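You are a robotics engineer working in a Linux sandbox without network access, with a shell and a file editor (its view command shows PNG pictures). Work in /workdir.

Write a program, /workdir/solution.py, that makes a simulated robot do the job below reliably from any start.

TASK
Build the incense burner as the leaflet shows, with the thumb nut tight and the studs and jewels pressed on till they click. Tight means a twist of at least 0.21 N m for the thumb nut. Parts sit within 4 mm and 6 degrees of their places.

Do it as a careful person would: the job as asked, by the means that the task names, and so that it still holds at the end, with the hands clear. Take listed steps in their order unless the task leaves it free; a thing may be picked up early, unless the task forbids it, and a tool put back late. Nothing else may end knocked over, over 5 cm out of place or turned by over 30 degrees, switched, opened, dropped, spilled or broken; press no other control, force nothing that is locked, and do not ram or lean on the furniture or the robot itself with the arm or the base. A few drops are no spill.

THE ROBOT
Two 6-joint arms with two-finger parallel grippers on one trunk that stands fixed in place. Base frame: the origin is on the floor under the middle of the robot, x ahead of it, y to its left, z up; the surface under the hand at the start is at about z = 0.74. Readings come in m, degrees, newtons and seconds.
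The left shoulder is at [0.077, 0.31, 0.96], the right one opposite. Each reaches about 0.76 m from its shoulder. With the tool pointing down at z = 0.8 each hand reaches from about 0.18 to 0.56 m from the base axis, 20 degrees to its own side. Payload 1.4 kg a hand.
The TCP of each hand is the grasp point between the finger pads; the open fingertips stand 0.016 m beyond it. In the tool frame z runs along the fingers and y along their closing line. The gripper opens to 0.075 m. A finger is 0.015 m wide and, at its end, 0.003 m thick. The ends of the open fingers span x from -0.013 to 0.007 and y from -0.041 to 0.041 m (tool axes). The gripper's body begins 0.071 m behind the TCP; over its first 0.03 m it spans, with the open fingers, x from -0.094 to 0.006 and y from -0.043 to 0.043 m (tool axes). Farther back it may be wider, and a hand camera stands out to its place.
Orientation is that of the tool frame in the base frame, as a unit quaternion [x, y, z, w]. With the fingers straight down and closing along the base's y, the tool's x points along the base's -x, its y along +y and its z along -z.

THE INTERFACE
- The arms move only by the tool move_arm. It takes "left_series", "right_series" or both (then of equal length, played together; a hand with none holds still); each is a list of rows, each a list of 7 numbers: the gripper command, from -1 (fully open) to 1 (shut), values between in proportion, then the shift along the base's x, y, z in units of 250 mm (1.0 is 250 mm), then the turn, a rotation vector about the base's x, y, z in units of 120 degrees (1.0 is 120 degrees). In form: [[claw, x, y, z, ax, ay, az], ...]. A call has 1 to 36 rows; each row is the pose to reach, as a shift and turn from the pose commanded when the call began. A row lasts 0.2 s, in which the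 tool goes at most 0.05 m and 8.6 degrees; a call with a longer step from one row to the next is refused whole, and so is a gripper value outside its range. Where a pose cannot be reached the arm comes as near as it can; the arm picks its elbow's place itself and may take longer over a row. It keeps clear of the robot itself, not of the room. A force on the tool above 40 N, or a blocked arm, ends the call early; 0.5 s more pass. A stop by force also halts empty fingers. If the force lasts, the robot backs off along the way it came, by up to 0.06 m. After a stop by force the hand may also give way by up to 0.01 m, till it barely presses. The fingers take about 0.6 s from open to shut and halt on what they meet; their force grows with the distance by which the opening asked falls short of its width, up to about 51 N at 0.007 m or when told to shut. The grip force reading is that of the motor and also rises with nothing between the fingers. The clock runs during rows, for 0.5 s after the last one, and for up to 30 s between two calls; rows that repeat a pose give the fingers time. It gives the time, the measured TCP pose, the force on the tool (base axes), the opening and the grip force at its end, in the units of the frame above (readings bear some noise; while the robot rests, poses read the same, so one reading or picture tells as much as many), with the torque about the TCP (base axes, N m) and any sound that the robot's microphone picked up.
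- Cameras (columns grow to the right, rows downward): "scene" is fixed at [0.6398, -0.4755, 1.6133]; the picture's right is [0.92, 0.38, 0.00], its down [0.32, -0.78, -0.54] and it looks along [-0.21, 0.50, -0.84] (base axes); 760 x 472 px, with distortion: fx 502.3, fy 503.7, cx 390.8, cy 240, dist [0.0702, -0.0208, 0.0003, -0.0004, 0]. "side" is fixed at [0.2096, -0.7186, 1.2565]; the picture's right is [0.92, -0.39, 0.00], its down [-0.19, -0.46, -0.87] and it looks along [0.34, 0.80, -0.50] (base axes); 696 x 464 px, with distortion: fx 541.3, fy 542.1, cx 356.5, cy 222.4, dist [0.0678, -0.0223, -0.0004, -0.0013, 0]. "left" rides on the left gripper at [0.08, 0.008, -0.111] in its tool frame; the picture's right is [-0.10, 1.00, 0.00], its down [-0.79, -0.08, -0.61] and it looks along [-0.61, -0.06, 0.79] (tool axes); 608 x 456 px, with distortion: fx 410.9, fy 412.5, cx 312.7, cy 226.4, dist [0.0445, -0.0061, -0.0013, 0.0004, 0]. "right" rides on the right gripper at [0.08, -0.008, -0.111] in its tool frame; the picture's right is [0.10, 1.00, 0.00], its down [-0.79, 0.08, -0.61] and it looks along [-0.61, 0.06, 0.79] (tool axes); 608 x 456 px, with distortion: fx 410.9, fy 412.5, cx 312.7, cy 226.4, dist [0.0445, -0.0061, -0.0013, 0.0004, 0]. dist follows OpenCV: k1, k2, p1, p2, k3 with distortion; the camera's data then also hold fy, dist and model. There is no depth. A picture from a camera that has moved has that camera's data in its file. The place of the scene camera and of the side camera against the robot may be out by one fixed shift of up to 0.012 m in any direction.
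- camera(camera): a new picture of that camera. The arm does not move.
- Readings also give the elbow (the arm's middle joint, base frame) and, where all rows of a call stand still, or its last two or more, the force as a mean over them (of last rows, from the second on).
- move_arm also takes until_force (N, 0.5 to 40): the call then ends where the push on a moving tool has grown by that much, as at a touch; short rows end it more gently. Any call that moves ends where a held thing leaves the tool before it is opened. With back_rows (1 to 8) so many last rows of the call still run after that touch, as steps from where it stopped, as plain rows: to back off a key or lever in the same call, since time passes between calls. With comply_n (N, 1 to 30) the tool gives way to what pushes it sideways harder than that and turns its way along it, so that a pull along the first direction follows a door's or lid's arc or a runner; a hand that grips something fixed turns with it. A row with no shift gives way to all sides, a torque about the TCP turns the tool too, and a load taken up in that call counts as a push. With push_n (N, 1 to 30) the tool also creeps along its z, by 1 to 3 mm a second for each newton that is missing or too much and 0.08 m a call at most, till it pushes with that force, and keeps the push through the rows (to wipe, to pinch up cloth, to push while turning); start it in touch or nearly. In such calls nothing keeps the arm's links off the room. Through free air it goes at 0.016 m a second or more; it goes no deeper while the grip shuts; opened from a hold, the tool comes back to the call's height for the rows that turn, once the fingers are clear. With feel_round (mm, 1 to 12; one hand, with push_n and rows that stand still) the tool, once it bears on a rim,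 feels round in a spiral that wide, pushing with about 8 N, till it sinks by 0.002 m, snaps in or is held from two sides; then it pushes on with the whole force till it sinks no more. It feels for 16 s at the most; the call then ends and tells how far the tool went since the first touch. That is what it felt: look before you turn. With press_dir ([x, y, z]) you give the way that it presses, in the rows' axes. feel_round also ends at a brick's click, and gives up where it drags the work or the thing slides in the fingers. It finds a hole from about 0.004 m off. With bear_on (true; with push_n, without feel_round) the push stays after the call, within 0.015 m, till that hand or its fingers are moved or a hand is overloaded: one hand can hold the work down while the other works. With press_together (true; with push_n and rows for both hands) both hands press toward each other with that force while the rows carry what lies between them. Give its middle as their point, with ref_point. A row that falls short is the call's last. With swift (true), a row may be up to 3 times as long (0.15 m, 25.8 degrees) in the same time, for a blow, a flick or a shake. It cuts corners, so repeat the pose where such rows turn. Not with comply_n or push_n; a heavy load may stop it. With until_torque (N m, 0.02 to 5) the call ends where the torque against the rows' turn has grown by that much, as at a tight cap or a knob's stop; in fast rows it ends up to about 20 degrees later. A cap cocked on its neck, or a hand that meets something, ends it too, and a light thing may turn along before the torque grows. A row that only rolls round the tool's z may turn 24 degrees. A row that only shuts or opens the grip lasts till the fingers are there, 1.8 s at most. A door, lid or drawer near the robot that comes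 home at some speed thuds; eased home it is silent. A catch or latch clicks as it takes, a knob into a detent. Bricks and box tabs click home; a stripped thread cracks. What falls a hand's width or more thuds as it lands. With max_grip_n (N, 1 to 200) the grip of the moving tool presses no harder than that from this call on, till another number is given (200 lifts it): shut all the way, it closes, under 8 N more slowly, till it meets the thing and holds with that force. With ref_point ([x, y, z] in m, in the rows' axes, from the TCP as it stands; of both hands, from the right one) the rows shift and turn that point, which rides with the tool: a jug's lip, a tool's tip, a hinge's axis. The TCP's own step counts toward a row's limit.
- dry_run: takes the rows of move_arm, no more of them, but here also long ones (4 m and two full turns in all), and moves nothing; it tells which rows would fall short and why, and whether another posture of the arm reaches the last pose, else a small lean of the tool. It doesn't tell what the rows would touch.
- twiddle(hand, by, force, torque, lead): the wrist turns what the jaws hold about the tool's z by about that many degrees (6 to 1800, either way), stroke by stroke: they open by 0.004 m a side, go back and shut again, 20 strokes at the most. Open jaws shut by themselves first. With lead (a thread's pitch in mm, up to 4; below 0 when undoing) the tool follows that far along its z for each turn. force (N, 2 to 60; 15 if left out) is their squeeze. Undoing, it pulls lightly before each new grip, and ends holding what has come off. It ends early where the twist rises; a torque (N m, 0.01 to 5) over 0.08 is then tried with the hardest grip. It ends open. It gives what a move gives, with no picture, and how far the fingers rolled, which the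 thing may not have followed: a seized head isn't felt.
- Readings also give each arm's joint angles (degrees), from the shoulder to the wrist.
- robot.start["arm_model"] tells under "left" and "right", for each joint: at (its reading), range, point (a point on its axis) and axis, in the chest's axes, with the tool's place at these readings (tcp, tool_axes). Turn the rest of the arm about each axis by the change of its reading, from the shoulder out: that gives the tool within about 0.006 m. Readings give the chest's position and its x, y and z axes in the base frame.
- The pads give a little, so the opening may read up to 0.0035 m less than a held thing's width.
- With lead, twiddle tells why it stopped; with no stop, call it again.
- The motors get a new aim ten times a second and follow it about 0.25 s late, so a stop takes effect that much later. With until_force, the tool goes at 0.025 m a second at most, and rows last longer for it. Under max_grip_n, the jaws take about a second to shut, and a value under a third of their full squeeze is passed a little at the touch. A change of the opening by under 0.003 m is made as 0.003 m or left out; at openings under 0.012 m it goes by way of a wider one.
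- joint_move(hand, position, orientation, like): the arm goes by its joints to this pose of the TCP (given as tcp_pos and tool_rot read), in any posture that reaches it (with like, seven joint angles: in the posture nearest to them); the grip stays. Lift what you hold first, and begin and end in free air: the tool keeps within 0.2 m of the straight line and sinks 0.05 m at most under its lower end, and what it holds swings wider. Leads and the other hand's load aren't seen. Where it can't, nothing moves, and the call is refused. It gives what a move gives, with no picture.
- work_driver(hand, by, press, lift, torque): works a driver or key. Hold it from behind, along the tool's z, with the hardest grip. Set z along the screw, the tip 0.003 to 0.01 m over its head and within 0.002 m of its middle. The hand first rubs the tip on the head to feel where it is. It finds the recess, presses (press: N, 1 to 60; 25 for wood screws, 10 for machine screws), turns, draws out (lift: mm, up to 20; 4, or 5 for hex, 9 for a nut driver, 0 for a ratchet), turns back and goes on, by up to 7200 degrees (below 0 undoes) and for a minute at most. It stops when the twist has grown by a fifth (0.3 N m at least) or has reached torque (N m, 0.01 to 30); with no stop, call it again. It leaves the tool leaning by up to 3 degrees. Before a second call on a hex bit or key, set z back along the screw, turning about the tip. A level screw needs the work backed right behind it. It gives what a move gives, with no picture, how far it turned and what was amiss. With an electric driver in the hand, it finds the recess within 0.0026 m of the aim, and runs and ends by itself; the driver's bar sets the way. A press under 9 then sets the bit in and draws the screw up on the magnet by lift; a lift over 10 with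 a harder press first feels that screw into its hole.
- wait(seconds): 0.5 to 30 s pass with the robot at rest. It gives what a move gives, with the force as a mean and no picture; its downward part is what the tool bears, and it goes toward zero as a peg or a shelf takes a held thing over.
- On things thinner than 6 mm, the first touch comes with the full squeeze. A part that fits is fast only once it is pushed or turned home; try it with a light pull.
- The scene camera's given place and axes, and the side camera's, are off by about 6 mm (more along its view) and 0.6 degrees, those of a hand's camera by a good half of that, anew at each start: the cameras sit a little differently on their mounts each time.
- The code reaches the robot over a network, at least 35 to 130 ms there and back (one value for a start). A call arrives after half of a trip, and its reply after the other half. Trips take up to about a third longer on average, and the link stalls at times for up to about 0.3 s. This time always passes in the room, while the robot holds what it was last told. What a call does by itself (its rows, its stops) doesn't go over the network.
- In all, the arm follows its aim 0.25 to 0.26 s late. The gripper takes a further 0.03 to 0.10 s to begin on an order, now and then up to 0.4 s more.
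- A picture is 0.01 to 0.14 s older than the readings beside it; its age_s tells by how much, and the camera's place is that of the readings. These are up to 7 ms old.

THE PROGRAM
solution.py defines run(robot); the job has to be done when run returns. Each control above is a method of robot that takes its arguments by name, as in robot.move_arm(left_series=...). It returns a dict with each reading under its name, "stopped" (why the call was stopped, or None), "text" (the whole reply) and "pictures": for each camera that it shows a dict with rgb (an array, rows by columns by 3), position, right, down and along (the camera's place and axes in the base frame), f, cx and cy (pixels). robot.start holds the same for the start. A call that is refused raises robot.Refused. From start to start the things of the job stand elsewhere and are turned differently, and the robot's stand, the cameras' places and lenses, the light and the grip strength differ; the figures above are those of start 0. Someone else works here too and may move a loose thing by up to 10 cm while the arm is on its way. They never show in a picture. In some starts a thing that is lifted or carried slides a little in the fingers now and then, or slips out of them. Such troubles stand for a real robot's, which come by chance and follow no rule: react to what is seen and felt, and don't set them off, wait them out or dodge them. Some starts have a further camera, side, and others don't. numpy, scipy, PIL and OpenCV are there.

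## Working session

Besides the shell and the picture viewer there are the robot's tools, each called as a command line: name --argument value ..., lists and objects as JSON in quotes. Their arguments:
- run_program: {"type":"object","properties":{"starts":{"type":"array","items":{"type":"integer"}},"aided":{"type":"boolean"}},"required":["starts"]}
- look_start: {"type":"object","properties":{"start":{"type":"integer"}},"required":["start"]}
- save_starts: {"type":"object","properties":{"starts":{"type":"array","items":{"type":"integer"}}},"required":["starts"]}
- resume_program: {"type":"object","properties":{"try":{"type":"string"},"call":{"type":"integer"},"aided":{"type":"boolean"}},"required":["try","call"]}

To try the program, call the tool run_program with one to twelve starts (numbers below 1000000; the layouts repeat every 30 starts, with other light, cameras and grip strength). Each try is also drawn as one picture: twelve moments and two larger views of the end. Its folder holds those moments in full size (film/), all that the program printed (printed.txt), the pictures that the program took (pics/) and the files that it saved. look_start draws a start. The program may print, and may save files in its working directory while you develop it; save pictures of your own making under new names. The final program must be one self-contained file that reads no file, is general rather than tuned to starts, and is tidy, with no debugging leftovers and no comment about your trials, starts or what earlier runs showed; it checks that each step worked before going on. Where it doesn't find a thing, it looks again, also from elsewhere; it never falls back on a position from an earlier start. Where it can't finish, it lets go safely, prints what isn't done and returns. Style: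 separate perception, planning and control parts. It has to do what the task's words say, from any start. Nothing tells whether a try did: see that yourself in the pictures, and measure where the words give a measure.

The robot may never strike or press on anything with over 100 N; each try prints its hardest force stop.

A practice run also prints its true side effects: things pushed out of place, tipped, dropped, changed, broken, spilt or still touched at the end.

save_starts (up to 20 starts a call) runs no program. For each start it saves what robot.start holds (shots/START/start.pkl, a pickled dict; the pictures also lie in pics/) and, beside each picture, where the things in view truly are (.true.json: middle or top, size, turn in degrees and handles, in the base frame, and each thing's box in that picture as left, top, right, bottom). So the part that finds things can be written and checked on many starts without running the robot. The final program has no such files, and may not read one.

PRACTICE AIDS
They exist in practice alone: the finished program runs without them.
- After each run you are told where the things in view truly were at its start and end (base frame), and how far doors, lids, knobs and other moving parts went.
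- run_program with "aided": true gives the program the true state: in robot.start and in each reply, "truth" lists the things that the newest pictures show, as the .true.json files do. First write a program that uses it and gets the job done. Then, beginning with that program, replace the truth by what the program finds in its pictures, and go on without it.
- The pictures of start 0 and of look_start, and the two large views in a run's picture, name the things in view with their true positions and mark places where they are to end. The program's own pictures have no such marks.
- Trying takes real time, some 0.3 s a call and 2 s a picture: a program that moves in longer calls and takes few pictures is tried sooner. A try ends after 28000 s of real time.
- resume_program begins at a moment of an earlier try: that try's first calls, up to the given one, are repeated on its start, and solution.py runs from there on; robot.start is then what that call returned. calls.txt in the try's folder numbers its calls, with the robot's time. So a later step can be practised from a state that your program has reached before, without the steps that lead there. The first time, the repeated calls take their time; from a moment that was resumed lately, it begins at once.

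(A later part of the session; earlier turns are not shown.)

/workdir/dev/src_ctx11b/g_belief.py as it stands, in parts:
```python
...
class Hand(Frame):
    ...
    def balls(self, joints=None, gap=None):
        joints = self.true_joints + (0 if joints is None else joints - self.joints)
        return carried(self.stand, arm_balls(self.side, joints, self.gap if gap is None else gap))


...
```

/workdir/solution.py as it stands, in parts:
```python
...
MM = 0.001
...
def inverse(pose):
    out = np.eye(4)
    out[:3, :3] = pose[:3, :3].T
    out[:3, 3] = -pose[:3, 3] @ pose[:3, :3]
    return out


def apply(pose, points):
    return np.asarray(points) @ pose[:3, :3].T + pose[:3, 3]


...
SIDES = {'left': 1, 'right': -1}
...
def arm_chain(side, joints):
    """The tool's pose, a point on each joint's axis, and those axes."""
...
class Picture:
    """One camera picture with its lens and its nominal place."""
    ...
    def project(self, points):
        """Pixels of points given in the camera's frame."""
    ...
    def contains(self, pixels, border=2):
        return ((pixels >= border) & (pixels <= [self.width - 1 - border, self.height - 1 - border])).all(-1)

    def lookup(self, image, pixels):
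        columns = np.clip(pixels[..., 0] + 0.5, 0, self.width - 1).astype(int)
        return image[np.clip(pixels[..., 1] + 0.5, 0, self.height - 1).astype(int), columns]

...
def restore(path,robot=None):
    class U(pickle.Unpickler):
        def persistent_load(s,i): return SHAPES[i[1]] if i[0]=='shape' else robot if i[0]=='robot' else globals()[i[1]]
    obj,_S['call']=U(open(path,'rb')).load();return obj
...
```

```bash
cd /workdir; cat src/d_robot.py
```

```text
# =============================================================================
# The robot's model
# =============================================================================

SIDES = {'left': 1, 'right': -1}
OTHER = {'left': 'right', 'right': 'left'}
FULL_GAP = 75 * MM
PAD = np.array([0, 0, 11]) * MM
ARM_GUARD = 38 * MM  # the robot keeps its arms this far apart, all but the fingers
BODY_GUARD = 18 * MM  # and this far from its body

# Joints: base turn, shoulder, elbow, wrist pitch, wrist yaw, wrist roll.
JOINT_LOW = np.array([-100.0, -60, 22, -88, -80, -118])
JOINT_HIGH = np.array([100.0, 118, 172, 88, 80, 118])
SHOULDER_OUT, UPPER_ARM, WRIST_LINK = 0.02, 0.264, 0.074
FOREARM, FOREARM_KINK = math.hypot(0.245, 0.06), math.atan2(0.06, 0.245)
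WRIST_TO_TCP = np.array([0.044, 0.0, 0.1663])
LINK_MASSES = np.array([0.0, 1.2, 0.85, 0.46, 0.35, 0.6])
JOINT_STIFFNESS = np.array([80.0, 80, 80, 10, 10, 10])  # N m per radian of the motors
JOINT_SAG = np.array([0.04, 0.04, 0.06, 0.5, 0.8, 0.5])  # degrees per N m behind the encoders

# What a hand's camera sees of one finger's outline; y counts from the pad.
FINGER_OUTLINE = np.array([(-31.1, 0.8, -13.0), (-5.6, -0.2, 15.0), (5.5, 0.15, 16.3), (6.3, 2.6, 16.7),
                           (6.35, 7.5, -11.3), (6.5, 20.7, -43.4)]) * MM
FINGER_BASE = np.array([(6, 2, -71), (6, 25, -71), (6, 24, -52), (-60, 2, -55), (-60, 24, -58)]) * MM


def arm_base(side):
    return np.array([0.06, 0.3 * SIDES[side], 0.96])


def joints_from_reading(side, angles):
    sign = -SIDES[side]
    return np.array([sign * angles[0], angles[1], angles[3], angles[4], sign * (90 - angles[5]), sign * angles[6]])


def arm_chain(side, joints):
    """The tool's pose, a point on each joint's axis, and those axes."""
    turn, shoulder, elbow, pitch, yaw, roll = np.radians(joints)
    out = np.array([math.cos(turn), math.sin(turn), 0.0])
    across = np.array([-out[1], out[0], 0.0])

    def slanting(angle):
        return out * math.sin(angle) + UP * math.cos(angle)

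    link, link_up = slanting(shoulder + elbow + pitch), slanting(shoulder + elbow + pitch - math.pi / 2)
    points = np.cumsum([arm_base(side), out * SHOULDER_OUT, slanting(shoulder) * UPPER_ARM,
                        slanting(shoulder + elbow - FOREARM_KINK) * FOREARM, link * WRIST_LINK, 0 * UP], 0)
    z, level_y = link * math.cos(yaw) + across * math.sin(yaw), across * math.cos(yaw) - link * math.sin(yaw)
    tool = np.eye(4)
    tool[:3, 0] = level_y * math.sin(roll) - link_up * math.cos(roll)
    tool[:3, 1] = level_y * math.cos(roll) + link_up * math.sin(roll)
    tool[:3, 2] = z
    tool[:3, 3] = points[5] + tool[:3, :3] @ WRIST_TO_TCP
    return tool, points, np.array([UP, across, across, across, link_up, z])


def tool_pose(side, joints):
    return arm_chain(side, joints)[0]


def arm_jacobian(side, joints):
    tool, points, axes = arm_chain(side, joints)
    return np.concatenate([np.cross(axes, tool[:3, 3] - points), axes], 1).T


def solve_joints(side, tool, margin=0.0):
    """Joint angles for a tool pose, or None if they come nearer than `margin` to a limit."""
    x, y, z = tool[:3, 3] - tool[:3, :3] @ WRIST_TO_TCP - arm_base(side)
    turn = math.atan2(y, x)
    c, s = math.cos(turn), math.sin(turn)
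    sideways = tool[1, :3] * c - tool[0, :3] * s
    yaw = math.asin(max(-1.0, min(1.0, sideways[2])))
    roll = math.atan2(sideways[0], sideways[1])
    dip = math.atan2(-tool[2, 2], tool[0, 2] * c + tool[1, 2] * s)
    reach, rise = math.hypot(x, y) - SHOULDER_OUT - WRIST_LINK * math.cos(dip), z + WRIST_LINK * math.sin(dip)
    cosine = (reach ** 2 + rise ** 2 - UPPER_ARM ** 2 - FOREARM ** 2) / (2 * UPPER_ARM * FOREARM)
    if abs(cosine) > 1:
        return None
    bend = math.acos(cosine)
    shoulder = math.atan2(reach, rise) - math.atan2(FOREARM * math.sin(bend), UPPER_ARM + FOREARM * cosine)
    elbow = bend + FOREARM_KINK
    joints = np.degrees([turn, shoulder, elbow, dip + math.pi / 2 - shoulder - elbow, yaw, roll])
    return joints if joint_margin(joints) >= margin else None


def joint_margin(joints):
    return min((joints - JOINT_LOW).min(), (JOINT_HIGH - joints).min())


def tool_attitude(azimuth, tilt):
    """Fingers down, then swung forward by `tilt`; the camera is behind them, seen along `azimuth`."""
    return turn_z(azimuth) @ turn_y(180 - tilt)


def leaning(side, joints, force):
    """The joints' aim with which the pads, kept where `joints` bring them, push with a force."""
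    pad = tool_pose(side, joints)[:3, :3] @ PAD
    torques = arm_jacobian(side, joints).T @ np.concatenate([force, np.cross(pad, force)])
    return joints + np.degrees(torques / JOINT_STIFFNESS) + JOINT_SAG * torques


def gravity_torques(side, joints):
    tool, points, axes = arm_chain(side, joints)
    centres = np.array([points[0], (points[1] + points[2]) / 2, (points[2] + points[3]) / 2, points[4],
                        apply(tool, [-0.044, 0, -0.136]), apply(tool, [-0.024, 0, -0.076])])
    weights = np.outer(LINK_MASSES, -9.81 * UP)
    return np.array([axes[j] @ np.cross(centres[j:] - points[j], weights[j:]).sum(0) for j in range(6)])


def _finger_balls():
    balls = []
    for z, back in ((14.8, -4.5), (11, -8), (6.5, -12), (1, -16.5), (-6, -22), (-15, -31), (-27, -46), (-43, -66),
                    (-59, -85)):
        radius = np.interp(-z, [-16, 11, 43, 59], [1.3, 3.75, 10.3, 12])
        count = math.ceil((6.4 - radius - back) / (1.3 * radius + 2)) + 1
        balls += [(x, radius, z, radius) for x in np.linspace(6.4 - radius, back, count)]
    return np.array(balls) * MM


# The hand as balls (x, y, z, radius): one finger, then its rail, racks, motor, and camera on its stalk.
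FINGER_BALLS = _finger_balls()
FINGERS = 2 * len(FINGER_BALLS)
PALM_BALLS = np.array([(x, y, -87, 17) for x in (-10, -33, -56, -79) for y in (-33, -11, 11, 33)]
                      + [(-72, y, -72, 12) for y in (-14, 0, 14)] + [(-44, 0, z, 35) for z in (-125, -160)]
                      + [(12, 0, -148, 11), (34, 0, -141, 11), (56, 0, -134, 11), (86, 0, -121, 28)]) * MM


def hand_balls(gap, guard=0.0):
    finger = FINGER_BALLS + [0, gap / 2, 0, 0]
    return np.concatenate([finger, finger * [1, -1, 1, 1], PALM_BALLS + [0, 0, 0, guard]])


def link_balls(points, axes):
    """Balls round the elbow, the forearm, the wrist and the motor that stands out from it."""
    centres = np.concatenate([np.linspace(points[2], points[3], 6), np.linspace(points[3], points[4], 3)[1:],
                              [points[4] + 0.067 * axes[4]]])
    return np.column_stack([centres, np.full(len(centres), 0.045)])


def carried(pose, balls):
    return np.column_stack([apply(pose, balls[:, :3]), balls[:, 3]])


def arm_balls(side, joints, gap):
    tool, points, axes = arm_chain(side, joints)
    return np.concatenate([carried(tool, hand_balls(gap)), link_balls(points, axes)])


def body_distance(points):
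    """From the robot's platform and shoulders."""
    (x, y, z), base = points.T, arm_base('left')
    platform = np.hypot(np.maximum(x - 0.146, 0), np.maximum(np.abs(z - 0.835) - 0.025, 0))
    shoulders = np.maximum(np.hypot(x - base[0], np.abs(y) - base[1]), z - base[2]) - 0.045
    return np.minimum(platform, shoulders)


def body_room(side, joints, gap):
    """How much nearer to its own body the robot would let an arm's aim come."""
    balls = arm_balls(side, joints, gap)
    return (body_distance(balls[:, :3]) - balls[:, 3]).min() - BODY_GUARD
```

```bash
cd /workdir; cat > dev/lean.py <<'E'
import sys,pickle,glob,os
sys.path.insert(0,'/workdir');os.chdir('/tmp')
from solution import *
import solution as S
for run,side,calls,cp in (('043_start231','left',(136,140,145,148,150,152),'0143'),('043_start227','right',(238,243,246),'0240'),):
    sh=pickle.load(open(f'/workdir/runs/{run}/shots.pkl','rb'))
    job=S.restore(glob.glob(f'/workdir/runs/{run}/cp/{cp}*')[0])[0]
    room=[v for o in (job,job.skills,getattr(job,'planner',job)) for k,v in vars(o).items() if isinstance(v,Room)][0]
    print(run,{k:np.round(v,3).tolist() for k,v in vars(room).items()})
    for c in calls:
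        if c in sh:
            for s in SIDES:
                j=sh[c][s][0];t,p,a=arm_chain(s,j)
                print(c,s,j.round(),'elbow',(p[2]/MM).round(),'wrist',(p[3]/MM).round(),(p[4]/MM).round(),'motor',((p[4]+.067*a[4])/MM).round(),'tcp',(t[:3,3]/MM).round())
E
python dev/lean.py; grep -n 'leant' runs/040_start202/log.txt | cut -c1-250; cat shots/21/pics/000_scene.true.json | head -c 1500
```

```text
043_start231 {'near': 0.15, 'right': -0.62, 'left': 0.48, 'front': 0.64, 'leaflet': [-0.34, 0.15]}
136 left [ -0. -14. 118.  77.  -0.   0.] elbow [  14.  300. 1216.] wrist [ 266.  299. 1218.] [ 266.  299. 1144.] motor [ 333.  299. 1144.] tcp [221. 299. 978.]
136 right [ 65.  14. 137. -49.  16.  -9.] elbow [  94. -225. 1216.] wrist [ 166.  -68. 1033.] [ 196.   -2. 1018.] motor [ 202.   10. 1084.] tcp [224. 151. 944.]
140 left [ 25.  41. 132.  84. -55.  -3.] elbow [ 233.  382. 1161.] wrist [314. 420. 925.] [249. 389. 908.] motor [263. 396. 843.] tcp [216. 222. 929.]
140 right [ 65.  14. 137. -49.  16.  -9.] elbow [  94. -225. 1216.] wrist [ 166.  -68. 1033.] [ 196.   -2. 1018.] motor [ 202.   10. 1084.] tcp [224. 151. 944.]
145 left [ 25.  42. 132.  84. -54.  -3.] elbow [ 237.  382. 1158.] wrist [317. 418. 921.] [251. 388. 905.] motor [265. 394. 839.] tcp [215. 221. 926.]
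145 right [ 40.  32. 133. -79.  28.  35.] elbow [ 184. -197. 1183.] wrist [ 277. -119.  962.] [334. -72. 968.] motor [ 330.  -75. 1035.] tcp [376.  93. 942.]
148 left [  7.  23. 115.  37. -67. -49.] elbow [ 184.  315. 1202.] wrist [ 390.  339. 1059.] [396. 339. 985.] motor [462. 347. 990.] tcp [389. 172. 948.]
148 right [ 40.  32. 133. -79.  28.  35.] elbow [ 183. -197. 1183.] wrist [ 277. -119.  962.] [333. -72. 968.] motor [ 330.  -75. 1035.] tcp [376.  93. 942.]
043_start227 {'near': 0.25, 'right': -0.33, 'left': 0.76, 'front': 0.73, 'leaflet': [0.0, 0.51]}
238 left [-35.  48. 114. -65. -45.  89.] elbow [ 237.  177. 1137.] wrist [347. 101. 923.] [407.  59. 914.] motor [414.  54. 980.] tcp [480. -96. 896.]
238 right [  0. -15. 118.  77.   0.  -0.] elbow [  13. -300. 1215.] wrist [ 265. -300. 1218.] [ 265. -300. 1144.] motor [ 332. -300. 1143.] tcp [ 220. -299.  977.]
243 left [-29.  23. 129. -64. -38. -73.] elbow [ 167.  240. 1203.] wrist [ 313.  157. 1016.] [ 378.  121. 1019.] motor [ 375.  123. 1086.] tcp [ 402.  -49. 1011.]
243 right [-2. 43. 86. 54. 59. 51.] elbow [ 260. -309. 1153.] wrist [ 488. -319. 1046.] [ 484. -318.  972.] motor [ 551. -321.  968.] tcp [ 460. -158.  916.]
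246 left [-29.  23. 129. -65. -38. -73.] elbow [ 167.  240. 1203.] wrist [ 313.  158. 1016.] [ 378.  121. 1019.] motor [ 375.  123. 1086.] tcp [ 402.  -49. 1011.]
246 right [ 3. 28. 87. 72. 63. 59.] elbow [ 204. -292. 1193.] wrist [ 450. -277. 1142.] [ 441. -278. 1069.] motor [ 507. -274. 1060.] tcp [ 403. -114. 1029.]
3962:[2110]    TEXT move_arm stopped in row 9 (right hand): the arm was blocked; the commanded pose is now the measured one ['the right forearm leant on something, up to 79 N', 'stopped in row 9 (right hand): the arm was blocked; the commanded pose i
4172:[2196]    TEXT move_arm None ['the right forearm leant on something, up to 11 N']
4178:[2198]    TEXT move_arm None ['the right forearm leant on something, up to 6 N']
4844:[2504]    TEXT move_arm None ['the right forearm leant on something, up to 14 N']
4851:[2506]    TEXT move_arm stopped in row 3 (right hand): the arm was blocked; the commanded pose is now the measured one ['the right forearm leant on something, up to 22 N', 'stopped in row 3 (right hand): the arm was blocked; the commanded pose i
{"time_s": 0.0, "things": [{"name": "burner foot", "centre": [0.495, -0.08, 0.822], "size": [0.144, 0.144, 0.164], "yaw": 78.0, "tilt": 0, "foot_top_z": [0.74, 0.904], "box": [378, 210, 465, 291]}, {"name": "brass band", "centre": [0.312, 0.266, 0.745], "size": [0.038, 0.036, 0.01], "yaw": -164.0, "tilt": 0, "foot_top_z": [0.74, 0.75], "box": [411, 126, 425, 137]}, {"name": "turned bead", "centre": [0.457, 0.364, 0.756], "size": [0.048, 0.046, 0.032], "yaw": -170.0, "tilt": 0, "foot_top_z": [0.74, 0.772], "box": [471, 116, 489, 132]}, {"name": "brass band", "centre": [0.439, 0.166, 0.745], "size": [0.038, 0.036, 0.01], "yaw": -40.0, "tilt": 0, "foot_top_z": [0.74, 0.75], "box": [436, 166, 452, 179]}, {"name":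 "flared neck", "centre": [0.4, 0.25, 0.752], "size": [0.056, 0.053, 0.024], "yaw": 95.0, "tilt": 0, "foot_top_z": [0.74, 0.764], "box": [434, 134, 455, 152]}, {"name": "square capital", "centre": [0.543, 0.074, 0.753], "size": [0.084, 0.084, 0.026], "yaw": -99.0, "tilt": 0, "foot_top_z": [0.74, 0.766], "box": [443, 193, 490, 233]}, {"name": "thick washer", "centre": [0.635, 0.259, 0.743], "size": [0.026, 0.025, 0.006], "yaw": 169.0, "tilt": 0, "foot_top_z": [0.74, 0.746], "box": [522, 171, 533, 180]}, {"name": "burner body", "centre": [0.538, -0.261, 0.79], "size": [0.087, 0.087, 0.1], "yaw": -107.0, "tilt": 0, "foot_top_z": [0.74, 0.84], "box": [371, 279, 434, 346]}, {"name": "brass liner", "centre": [0.608, -0.422, 0.758], "size": [0.088, 0.088, 0.036], "yaw": -37.0, "
```

View /workdir/runs/043_start231/film/02_247s.png

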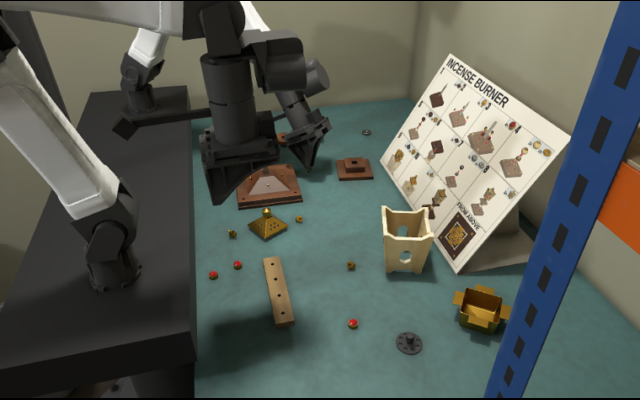

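```bash
cd /workdir; ls runs/043_start227/film; ls runs/043_start227/pics | head -12; python - <<'E'
import cv2,glob,numpy as np
a=cv2.imread(sorted(glob.glob('runs/043_start227/film/*'))[2]);b=cv2.imread(sorted(glob.glob('runs/043_start227/film/*'))[0])
c=cv2.imread(sorted(glob.glob('runs/043_start202/film/*'))[0]);d=cv2.imread('shots/17/pics/000_scene.png');d=cv2.resize(d,(640,400))
cv2.imwrite('dev/v.png',np.vstack([np.hstack([a,b]),np.hstack([c,d])]))
E
```

```text
00_0s.png
01_78s.png
02_128s.png
03_237s.png
04_460s.png
05_633s.png
06_865s.png
07_1055s.png
08_1195s.png
09_1495s.png
10_1657s.png
11_1844s.png
000_left.json
000_left.png
000_right.json
000_right.png
000_scene.json
000_scene.png
000_side.json
000_side.png
002_left.json
002_left.png
006_right.json
006_right.png
```

View /workdir/dev/v.png

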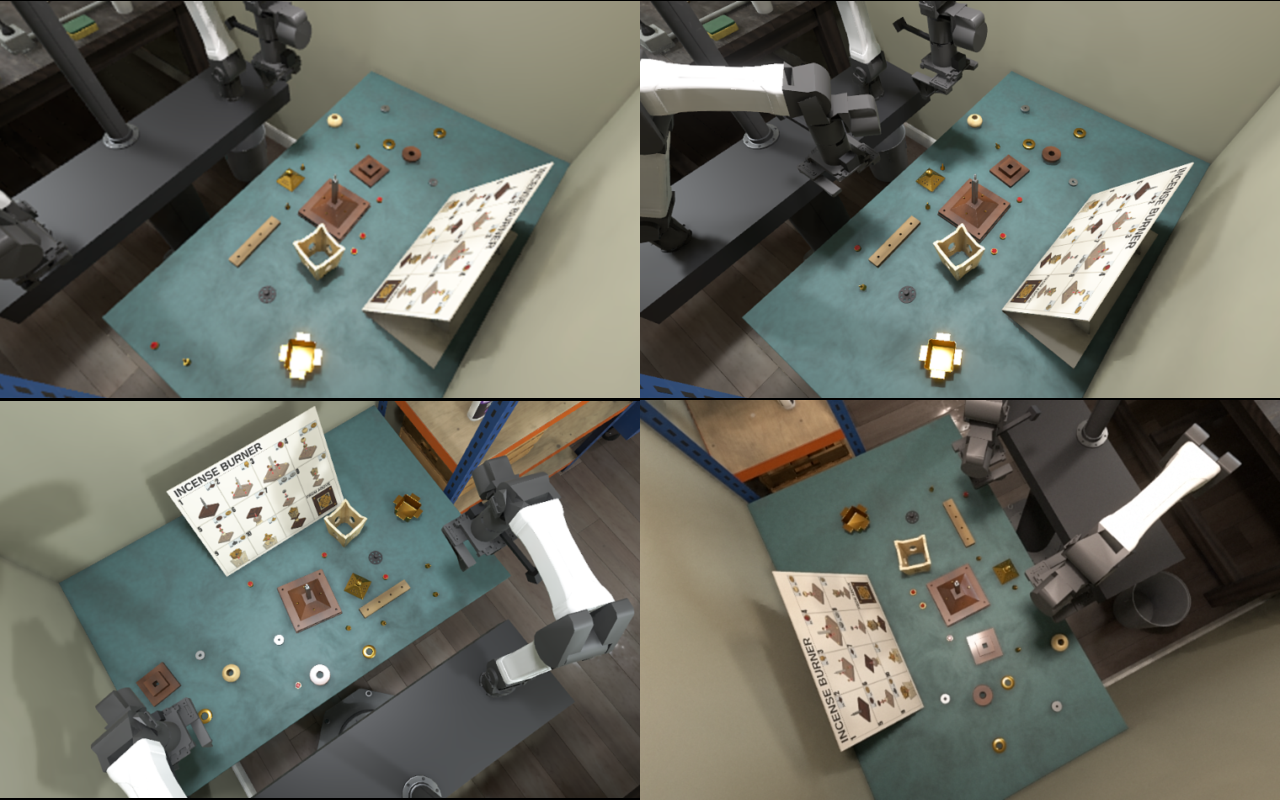

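```bash
cd /workdir; cat runs/043_start227/pics/000_scene.json | head -c 700; echo; ls -d runs/*/pics/000_scene.png | wc -l; grep -n "table_top" -A14 src/h_world.py | head -60; grep -n "CELL" src/*.py; grep -n "Room(" src/*.py; cat dev/mock.py | head -40
```

```text
{"position": [0.8216, -0.2227, 1.6282], "right": [0.7904, 0.6126, 0.0], "down": [0.5135, -0.6626, -0.5453], "along": [-0.334, 0.431, -0.8383], "f": 446.0, "cx": 390.8, "cy": 240.0, "fy": 447.2, "dist": [0.0702, -0.0208, 0.0003, -0.0004, 0], "model": "radial", "age_s": 0.039}
36
354:    def table_top(self):
355-        """Which cells were seen bare or with a part on them."""
356-        top = self.seen_bare > 0
357-        for thing in self.things:
358-            top |= (np.linalg.norm(self.cells[..., :2] - thing.middle[:2], axis=-1) < thing.shape.radius) & (thing.evidence > 4)
359-        return top
360-
361-
src/b_shapes.py:12:    CELL = 0.25 * MM
src/b_shapes.py:28:        self.floor = self.profile[:, 1].min() - self.BORDER * self.CELL
src/b_shapes.py:29:        cells = (self.profile - [0, self.floor]) / self.CELL
src/b_shapes.py:34:        self.table = (height_over - np.maximum(depth - 1, 0)) * self.CELL
src/b_shapes.py:45:        u, v = radius / self.CELL + 0.5, (points[..., 2] - self.floor) / self.CELL + 0.5
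src/b_shapes.py:48:        return self.table[cv.astype(int), cu.astype(int)] + np.sqrt((u - cu) ** 2 + (v - cv) ** 2) * self.CELL
src/h_world.py:17:    CELL = 0.01
src/h_world.py:32:        axes = [np.arange(low, high, self.CELL) for low, high in WORK_AREA.T]
src/i_routes.py:20:        width = round(self.LEAFLET_WIDTH / world.CELL)
src/l_skills.py:29:        self.planner = Planner(self.world, Room(self.world))
src/l_skills.py:95:        self.planner.room = Room(self.world)
# offline smoke test of planner + job logic: mock.py CHECKPOINT_GLOB [first]   (perfect motion, no perception)
import glob,sys,os
paths=sorted(glob.glob(os.path.abspath(sys.argv[1])))
os.makedirs('/tmp/mock/%d'%os.getpid(),exist_ok=True);os.chdir('/tmp/mock/%d'%os.getpid())
for f in sorted(glob.glob('/workdir/src/*.py'))+['/workdir/dev/hooks.py']: exec(compile(open(f).read(),f,'exec'))
checkpoint=lambda *a:None
class Mock:
    class Refused(Exception): pass
    def __init__(s): s.start={};s.stop={};s.twist=0
    def move_arm(s,**k):
        A=s.job.skills.arms;w=A.world;r=dict(stopped=None,text='',t=0)
        for side in SIDES:
            pose,gap=A.read[side],w.hands[side].gap
            if side+'_series' in k:
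                rows=np.array(k[side+'_series']);d=np.diff(np.r_[np.zeros((1,6)),rows[:,1:]],axis=0)
                if np.linalg.norm(d[:,:3],axis=1).max()>.2 or np.linalg.norm(d[:,3:],axis=1).max()>8.9/120*1.25: raise s.Refused('step')
                for row in rows:
                    p=twisted(A.commanded[side],row[1:]*spread(250,120))
                    if solve_joints(side,p,-3) is None: r['text']='out of reach row 1: short by 0.01 m'
                    else: pose=p
                gap=(1-rows[-1,0])/2*FULL_GAP
                if abs(rows[-1,0])==1 and side in s.stop: gap=s.stop[side]
                if 13<norm(A.push[side])<15 and len(rows)==7: r['text']+='\nheard: snap'
                if 'until_torque' in k: r['stopped']='torque'
            q=cv2.Rodrigues(pose[:3,:3])[0][:,0];a=norm(q)
            r.update({side+'_tcp_pos':pose[:3,3],side+'_tool_rot':np.r_[q/a*math.sin(a/2),math.cos(a/2)],side+'_finger_gap':gap,side+'_force':[0,0,0],side+'_grasp_force':0,side+'_wrist_torque':[0,0,.5]})
        return r
@_wrap(Arms,'_stages')
def _(old,s,side,aims,pushes): return [(c,a,pushes[-1]) for c,a,_ in old(s,side,aims,[0*p for p in pushes])]
import types;Arms.picture=lambda s,name,*a:types.SimpleNamespace(name=name)
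ScrewFitting.LEAST_DEPTH=.002;JewelFitting.LEAST_DEPTH=.0015
World.track=lambda s,*a,**k:True
Skills.lose=Skills.search=World.lies_otherwise=World.detect=World.map_table=World.rests_at=Fitting.bears_on_gate=lambda *a:None
@_wrap(Skills,'close_on')
def _(old,s,side,thing,grasp,*a): s.arms.robot._r.stop[side]=grasp.width;old(s,side,thing,grasp,*a)
@_wrap(Tightening,'grip')
def _(old,s): s.arms.robot._r.stop[s.side]=s.grasp.width;old(s)
if os.path.exists('/workdir/dev/mock_extra.py'): exec(open('/workdir/dev/mock_extra.py').read())
for path in paths:
    name=path.split('/')[-3];_LOG=open('/tmp/mock/%s.txt'%name,'w',buffering=1);t0=time.process_time()
```

```bash
cd /workdir; sed -n 1,60p src/e_picture.py; sed -n 325,361p src/h_world.py; sed -n 20,125p src/l_skills.py; grep -n WORK_AREA src/*.py
```

```text
# =============================================================================
# Perception: pictures and outline fitting
# =============================================================================


class Picture:
    """One camera picture with its lens and its nominal place."""

    def __init__(self, name, data):
        self.name = name
        self.focal = np.array([data['f'], data.get('fy', data['f'])], float)
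        self.middle = np.array([data['cx'], data['cy']], float)
        self.distortion = np.array(data.get('dist', np.zeros(5)), float)
        self.nominal = shift(*data['position'])
        u, _, vt = np.linalg.svd(np.array([data['right'], data['down'], data['along']], float).T)
        self.nominal[:3, :3] = u @ vt
        rgb = np.asarray(data['rgb'], np.float32)
        self.height, self.width = rgb.shape[:2]
        self.rgb = cv2.GaussianBlur(rgb, (0, 0), 0.7)
        self.finger_gap = None
        self.mount = None
        self.finger_masks = {}

    def project(self, points):
        """Pixels of points given in the camera's frame."""
        flat = points[..., :2] / np.maximum(points[..., 2:], 1e-3)
        x, y = flat[..., 0], flat[..., 1]
        k1, k2, p1, p2 = self.distortion[:4]
        r2 = np.minimum(x * x + y * y, 2.0)
        radial = 1 + r2 * (k1 + k2 * r2)
        bent = np.stack([x * radial + 2 * p1 * x * y + p2 * (r2 + 2 * x * x),
                         y * radial + 2 * p2 * x * y + p1 * (r2 + 2 * y * y)], -1)
        return bent * self.focal + self.middle

    def rays(self, pixels):
        """Unit directions, in the camera's frame, through pixels."""
        rays = np.ones(np.shape(pixels)[:-1] + (3,))
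        rays[..., :2] = (pixels - self.middle) / self.focal
        for _ in range(3):
            rays[..., :2] += (pixels - self.project(rays)) / self.focal
        return unit(rays)

    def contains(self, pixels, border=2):
        return ((pixels >= border) & (pixels <= [self.width - 1 - border, self.height - 1 - border])).all(-1)

    def lookup(self, image, pixels):
        columns = np.clip(pixels[..., 0] + 0.5, 0, self.width - 1).astype(int)
        return image[np.clip(pixels[..., 1] + 0.5, 0, self.height - 1).astype(int), columns]

    def mask_fingers(self, mount, gap):
        """Marks where a hand's own fingers are in its picture."""
        self.mount, self.finger_gap = mount, gap
        for sign in (-1, 1):
            mask = np.zeros((self.height, self.width), np.uint8)
            for corners in (FINGER_OUTLINE[:5], np.concatenate([FINGER_OUTLINE[[0, 4, 5]], FINGER_BASE])):
                pixels = self.project(apply(inverse(mount), (corners + [0, gap / 2, 0]) * [1, sign, 1]))
                cv2.fillConvexPoly(mask, cv2.convexHull(np.round(pixels).astype(np.int32)), 1)
            self.finger_masks[sign] = cv2.dilate(mask, np.ones((5, 5), np.uint8)).astype(bool)

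    def shows(self, points):
        thing.parent = seat.base
        self.candidates.append(self.belief.add(thing, np.diag(spread(1, [0.5, 0.5, 2]) ** 2)))
        fit = self.fit(picture, thing)
        if fit and fit.count > 50 and fit.merit > 0.57:
            self.accept(picture, thing, fit)
            self._choose_things()
        else:
            self.forget(thing)
        return thing in self.things

    def find_foot(self, picture):
        """Looks round its last place for the foot, which may bear parts by now; tells whether it was found."""
        foot, view, last = self.foot, self.table_view(picture), self.foot.pose
        found = []
        for rest, ray in view.proposals(foot.shape, 0, 3):
            foot.local = foot.shape.alike(moved(rest, view.places(foot.shape, rest, ray)), last)
            fit = self.fit(picture, foot, sliding(10, 7)) if norm((foot.pose - last)[:3, 3]) < 0.2 else None
            if fit and fit.merit > 0.55 and fit.count > 100 and view.colour_score(foot.shape, view.camera @ fit.pose) > 0.3:
                found.append((fit, foot.pose))
        foot.local = last
        if found:
            fit, pose = max(found, key=lambda entry: entry[0].merit)
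            self.lay(foot, pose, 12, 7)
            self.accept(picture, foot, fit)
        return bool(found)

    def map_table(self, picture):
        self.seen_bare += self.table_view(picture).bare(self.cells)

    def table_top(self):
        """Which cells were seen bare or with a part on them."""
        top = self.seen_bare > 0
        for thing in self.things:
            top |= (np.linalg.norm(self.cells[..., :2] - thing.middle[:2], axis=-1) < thing.shape.radius) & (thing.evidence > 4)
        return top


        grasp = self.planned.spun(np.eye(4))
        grasp.tool = inverse(self.thing.local)
        return grasp


class Skills:
    def __init__(self, robot):
        self.world = World()
        self.arms = Arms(robot, self.world)
        self.planner = Planner(self.world, Room(self.world))
        self.loads = {}
        self.ways_out = {}  # for a hand that is at work: the way it came, from what posture, and with what gap
        self.lost_at, self.foot_astray = np.array([0.4, 0.0, TABLE_Z]), False

    def free_sides(self):
        return [side for side in SIDES if side not in self.loads]

    def go(self, side, joints):
        route = plan_route(self.planner.obstacles(side, other_joints=None), joints)
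        if route is None:
            raise Setback(f'there is no clear way for the {side} arm')
        self.arms.follow(side, route)

    def go_to(self, side, pose):
        self.go(side, self.arms.joints_for(side, pose))

    def park(self, side):
        if joint_distance(self.world.hands[side].joints, PARKED) > 0.04:
            self.go(side, PARKED)

    def come_to(self, side, tool, lift, gap):
        """Goes to where the straight way to a pose begins."""
        start = self.arms.joints_for(side, moved(tool, lift))
        self.go(side, start)
        self.ways_out[side] = unit(lift), start, gap

    def back_off(self, side):
        arms, hand, (away, start, gap) = self.arms, self.world.hands[side], self.ways_out[side]
        if arms.push[side].any():
            arms.bear(side, np.zeros(3))
        if side not in self.loads and arms.gap_asked[side] != gap:
            arms.relax(side)
            arms.set_gap(side, gap)
        height = (hand.pose_at(start) - hand.pose)[:3, 3] @ away
        if height > 5 * MM:
            straight = hand.joints_for(moved(hand.pose, away * height))
            arms.glide(side, tool_pose(side, start if straight is None else straight), 2 + int(height / 0.015))
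        del self.ways_out[side]

    def survey(self):
        world, arms = self.world, self.arms
        shots = {name: arms.picture(name, data) for name, data in arms.robot.start['pictures'].items()}
        for side in SIDES:
            first = shots.pop(side)
            arms.gap_asked[side] = 35 * MM
            arms.follow(side, [PARKED])
            second = arms.picture(side)
            world.add_camera(first, find_mount([(p, p.finger_gap) for p in (first, second)], first.mount))
            arms.set_gap(side, 5 * MM)
        for name, picture in shots.items():
            world.add_camera(picture)
        self.scan('scene')
        for side, sign in SIDES.items():
            for posture in SURVEY_POSTURES:
                arms.follow(side, [posture * [sign, 1, 1, 1, sign, sign]])
                self.scan(side)
            arms.follow(side, [PARKED])
        if not world.named('foot'):
            self.search('foot')
        world.foot = world.named('foot')[0]

    def scan(self, name):
        picture = self.arms.picture(name)
        self.world.detect(picture)
        self.world.map_table(picture)
        self.planner.room = Room(self.world)
        return picture

    def view(self, point):
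        """Brings a free hand's camera near a point; gives that hand, or None."""
        option = self.planner.viewpoint(point, self.free_sides())
        if not option:
            return None
        self.park(OTHER[option.side])
        self.arms.gap_asked[option.side] = FULL_GAP
        self.go_to(option.side, option.tool)
        return option.side

    def search(self, name, seats=()):
        """Looks from where something was last lost outward, until a part of this kind shows on the table or a seat."""
        world = self.world
        points = [self.lost_at + 0.08 * quarter[:3, 0] for quarter in QUARTERS] + list(world.cells[6::14, 4::18].reshape(-1, 3))
        points = [p for p in points if self.planner.room.holds(p[0] - 0.05, p[1], -0.1)]
        points.sort(key=lambda p: norm(p - self.lost_at))
        for point in [self.lost_at] + [seat.pose[:3, 3] for seat in seats] + points:
            side = self.view(point + UP * SHAPES[name].high[2])
            picture = side and self.scan(side)
            if any(world.is_loose(thing) and thing.evidence > 2 for thing in world.named(name)):
                return
            if picture and seats and world.track_foot(picture) and any(world.shows_on(picture, seat) for seat in seats):
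                return
        world.fallen.add(name)
        raise Setback(f'no further {name} is to be seen')

    def inspect(self, side, thing):
        """Makes sure that a part which was let go on the work is there, if need be from other sides."""
src/f_detect.py:5:WORK_AREA = np.array([[0.14, -0.64], [0.84, 0.78]])
src/f_detect.py:64:        self.within = ((ground[..., :2] > WORK_AREA[0]) & (ground[..., :2] < WORK_AREA[1])).all(-1)
src/h_world.py:32:        axes = [np.arange(low, high, self.CELL) for low, high in WORK_AREA.T]
```

```bash
cd /workdir; cat > dev/posts.py <<'E'
import sys,pickle,glob,os,json
sys.path.insert(0,'/workdir');os.chdir('/tmp')
from solution import *
import solution as S
from PIL import Image
def pic(p):
    d=json.load(open(p[:-4]+'.json'));d['rgb']=np.array(Image.open(p).convert('RGB'));return Picture('x',d)
xs,ys=np.arange(.1,1.15,.004),np.arange(-.9,.85,.004)
G=np.stack(np.meshgrid(xs,ys,indexing='ij'),-1)
tiles=[]
for run in sorted(glob.glob('/workdir/runs/04[03]_*')):
    cps=sorted(glob.glob(run+'/cp/*'))
    try: room=S.restore(cps[0])[0].skills.planner.room
    except Exception as e: print(run,e);continue
    ps=[pic(p) for p in glob.glob(run+'/pics/000_s*.png')]
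    ps.sort(key=lambda p:-p.width)
    p=ps[0];P=np.concatenate([G,np.full(G.shape[:2]+(1,),.74)],-1);px=p.project(apply(inverse(p.nominal),P))
    im=(p.lookup(p.rgb,px)*p.contains(px)[...,None]).astype(np.uint8)[...,::-1].copy()
    def uv(x,y): return int((y+.9)/.004),int((x-.1)/.004)
    cv2.rectangle(im,uv(room.near,room.right),uv(room.front,room.left),(0,0,255),1)
    post=None
    if len(ps)>1:
        vote=1
        for p in ps:
            r,g,b=p.rgb.transpose(2,0,1);blue=(b>1.45*g)&(b>1.9*r)&(b>25)
            n=0
            for z in np.arange(.3,1.5,.02):
                L=apply(inverse(p.nominal),np.concatenate([G,np.full(G.shape[:2]+(1,),z)],-1));px=p.project(L)
                n=n+(p.lookup(blue,px)&p.contains(px)&(L[...,2]>.02))
            vote=vote*np.minimum(n,12)/12
        m=vote>.9
        im[m]=(0,255,255)
        if m.any(): post=G[m].min(0).round(3).tolist(),G[m].max(0).round(3).tolist()
    print(run[-12:],int(run[-3:])%30,len(ps),np.round([room.near,room.right,room.left,room.left-room.right],2).tolist(),post)
    im=im[::-1,::-1].copy();cv2.putText(im,run[-3:],(3,14),0,.5,(255,255,255),1);tiles.append(im)
tiles=tiles[-12:]
cv2.imwrite('/workdir/dev/v.png',np.vstack([np.hstack(tiles[i:i+3]) for i in range(0,12,3)]))
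E
python dev/posts.py
```

```text
040_start201 21 2 [0.15, -0.62, 0.47, 1.09] None
040_start202 22 2 [0.24, -0.57, 0.53, 1.1] ([0.532, -0.628], [0.588, -0.588])
040_start212 2 2 [0.24, -0.53, 0.56, 1.09] ([0.576, -0.584], [0.58, -0.56])
040_start213 3 2 [0.25, -0.43, 0.67, 1.1] None
040_start214 4 2 [0.3, -0.42, 0.68, 1.1] None
040_start215 5 2 [0.25, -0.43, 0.66, 1.09] None
040_start216 6 2 [0.24, -0.48, 0.62, 1.1] ([0.54, -0.532], [0.56, -0.468])
040_start217 7 2 [0.25, -0.54, 0.56, 1.1] ([0.544, -0.608], [0.58, -0.532])
040_start218 8 2 [0.16, -0.48, 0.61, 1.09] None
040_start219 9 2 [0.25, -0.48, 0.62, 1.1] ([0.552, -0.524], [0.6, -0.488])
040_start220 10 2 [0.24, -0.62, 0.48, 1.1] None
040_start221 11 2 [0.24, -0.58, 0.52, 1.1] None
043_start202 22 2 [0.24, -0.57, 0.53, 1.1] ([0.532, -0.628], [0.588, -0.588])
043_start222 12 2 [0.24, -0.53, 0.56, 1.09] None
043_start223 13 2 [0.24, -0.53, 0.56, 1.09] None
043_start224 14 2 [0.24, -0.48, 0.61, 1.09] None
043_start225 15 2 [0.25, -0.58, 0.52, 1.1] None
043_start226 16 2 [0.24, -0.53, 0.57, 1.1] None
043_start227 17 2 [0.25, -0.33, 0.76, 1.09] None
043_start228 18 2 [0.29, -0.58, 0.51, 1.09] ([0.592, -0.628], [0.604, -0.612])
043_start229 19 2 [0.26, -0.53, 0.57, 1.1] None
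043_start230 20 2 [0.25, -0.63, 0.46, 1.09] None
043_start231 21 2 [0.15, -0.62, 0.48, 1.1] ([0.432, -0.672], [0.476, -0.628])
043_start232 22 2 [0.25, -0.57, 0.52, 1.09] None
```

View /workdir/dev/v.png

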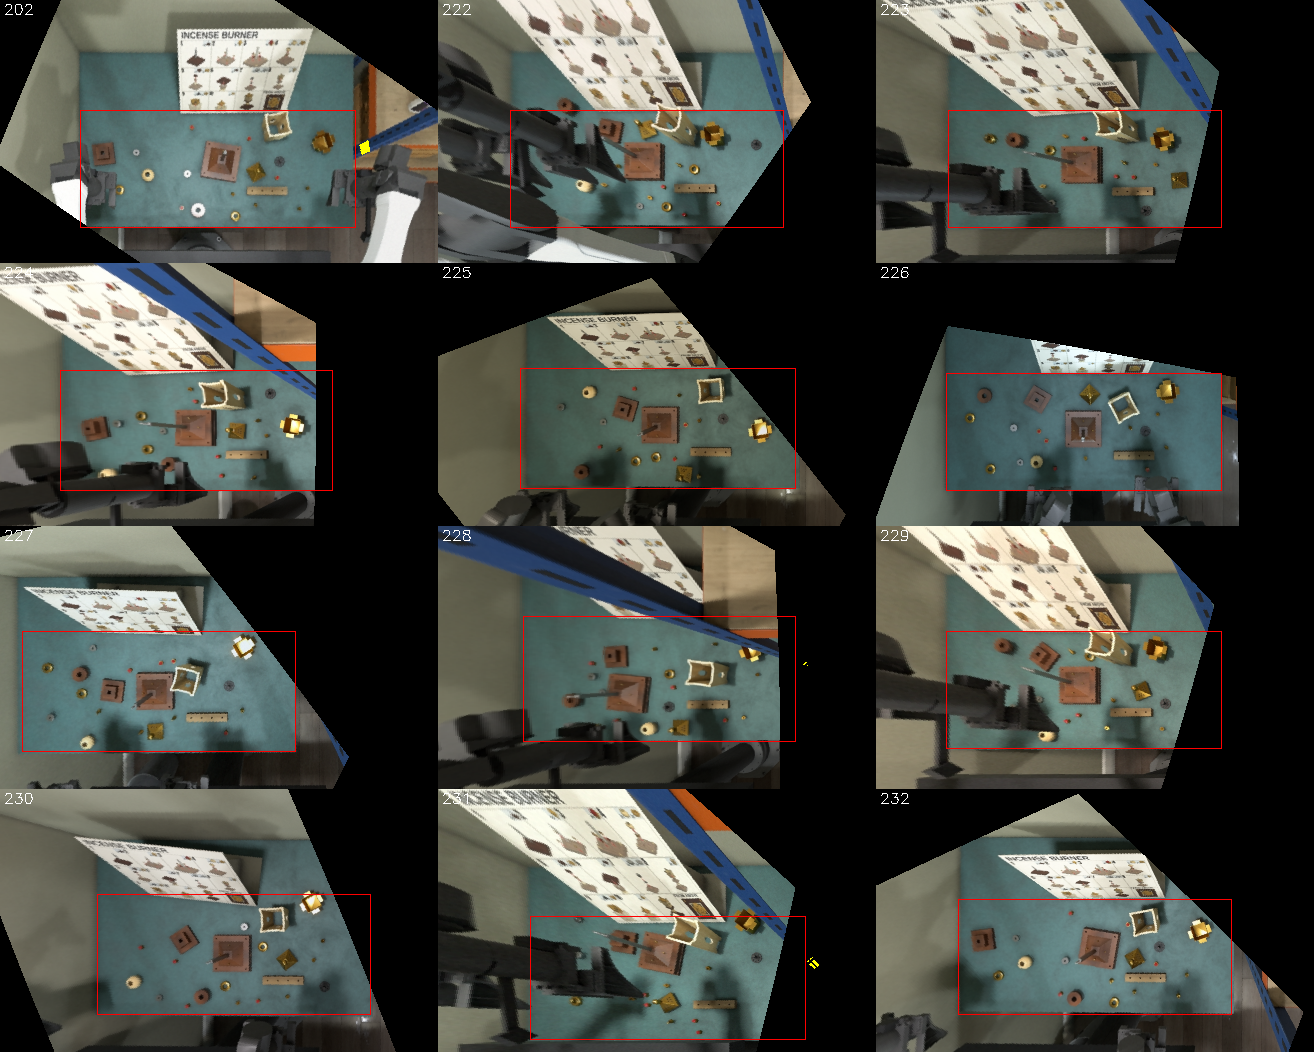

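```bash
cd /workdir; cat >> dev/lean.py <<'E'
    hand=job.skills.world.hands[side]
    for c in calls:
        if c in sh:
            b=hand.balls(sh[c][side][0]);sg=SIDES[side];i=np.argmax(sg*b[:,1]+b[:,3]);print('  ',c,i-len(b),(b[i]/MM).round(),'last',(b[-1]/MM).round())
E
python dev/lean.py | grep -v elbow; grep -n "class Hand" -A48 src/g_belief.py; sed -n 1,12p src/l_skills.py; grep -n "room\." src/*.py
```

```text
043_start231 {'near': 0.15, 'right': -0.62, 'left': 0.48, 'front': 0.64, 'leaflet': [-0.34, 0.15]}
   136 -31 [ 233.  339. 1066.   17.] last [ 335.  304. 1140.   45.]
   140 -4 [320. 426. 927.  45.] last [266. 400. 847.  45.]
   145 -4 [322. 425. 924.  45.] last [268. 399. 844.  45.]
   148 -1 [465. 355. 989.  45.] last [465. 355. 989.  45.]
043_start227 {'near': 0.25, 'right': -0.33, 'left': 0.76, 'front': 0.73, 'leaflet': [0.0, 0.51]}
   238 -22 [ 304. -334. 1062.   17.] last [ 339. -301. 1140.   45.]
   243 -1 [ 558. -323.  965.   45.] last [ 558. -323.  965.   45.]
   246 -9 [ 214. -292. 1193.   45.] last [ 514. -275. 1057.   45.]
37:class Hand(Frame):
38-    """The true tool frame: the joints' readings plus unknown offsets and the sag under gravity."""
39-
40-    def __init__(self, side):
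41-        super().__init__(Frame(None, shift(*arm_base(side))), np.eye(4))
42-        self.side, self.gap = side, FULL_GAP
43-        self.joints, self.offsets = np.zeros(6), np.zeros(6)
44-
45-    def bend(self, joints):
46-        return self.offsets + JOINT_SAG * gravity_torques(self.side, joints)
47-
48-    def read(self, joints):
49-        self.joints, self.true_joints = joints, joints + self.bend(joints)
50-        self.local = moved(tool_pose(self.side, self.true_joints), -arm_base(self.side))
51-
52-    def sensitivity(self):
53-        return arm_jacobian(self.side, self.true_joints)
54-
55-    def correct(self, change):
56-        self.offsets = self.offsets + np.degrees(change)
57-        self.read(self.joints)
58-
59-    @property
60-    def stand(self):
61-        """Carries the arm's model to where the arm truly stands."""
62-        return self.parent.local @ shift(*-arm_base(self.side))
63-
64-    def pose_at(self, joints):
65-        return self.stand @ tool_pose(self.side, joints + self.bend(joints))
66-
67-    def joints_for(self, pose, margin=0.0):
68-        """The readings at which the tool truly has this pose, or None if it is out of reach."""
69-        joints = solve_joints(self.side, inverse(self.stand) @ pose, -10)
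70-        if joints is None or joint_margin(joints - self.offsets) < margin:
71-            return None
72-        return joints - self.bend(joints - self.offsets)
73-
74-    def balls(self, joints=None, gap=None):
75-        joints = self.true_joints + (0 if joints is None else joints - self.joints)
76-        return carried(self.stand, arm_balls(self.side, joints, self.gap if gap is None else gap))
77-
78-
79-class Belief:
80-    def __init__(self):
81-        self.frames, self.covariance = [], np.zeros((0, 0))
82-
83-    def _slot(self, frame):
84-        first = 6 * self.frames.index(frame)
85-        return slice(first, first + 6)
# =============================================================================
# Control: looking, picking, passing and laying down
# =============================================================================

# Postures of the left arm from which its camera sees its half of the table; the right arm's are their mirror images.
SURVEY_POSTURES = np.array([(-10, -15, 118, 77, 0, 0), (-23, -7, 111, 60, 0, 52), (0, 11, 92, 77, 0, 0),
                            (3, 23, 76, 66, 0, -27), (7, 2, 103, 60, 0, -53), (-8, 20, 81, 79, 0, -83),
                            (-36, 2, 102, 75, 0, -81)], float)


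class Load:
    """What a hand holds, how, and at which reading of its gap."""
src/i_routes.py:66:        distance = self.room.distance(centres)
src/j_plans.py:239:        low = [self.room.near + 0.06, -0.2, 0.80, 10, 20, -115]
src/j_plans.py:267:                          if self.room.holds(cell[0], cell[1], radius + 0.02)])
src/j_plans.py:337:            if reaches[nearer] < 0.44 and self.room.holds(x, y, half + 0.015):
src/l_skills.py:112:        points = [p for p in points if self.planner.room.holds(p[0] - 0.05, p[1], -0.1)]
src/n_job.py:139:        """Takes up a part; where no way is found, or the ways keep failing, looks anew and then makes room."""
```

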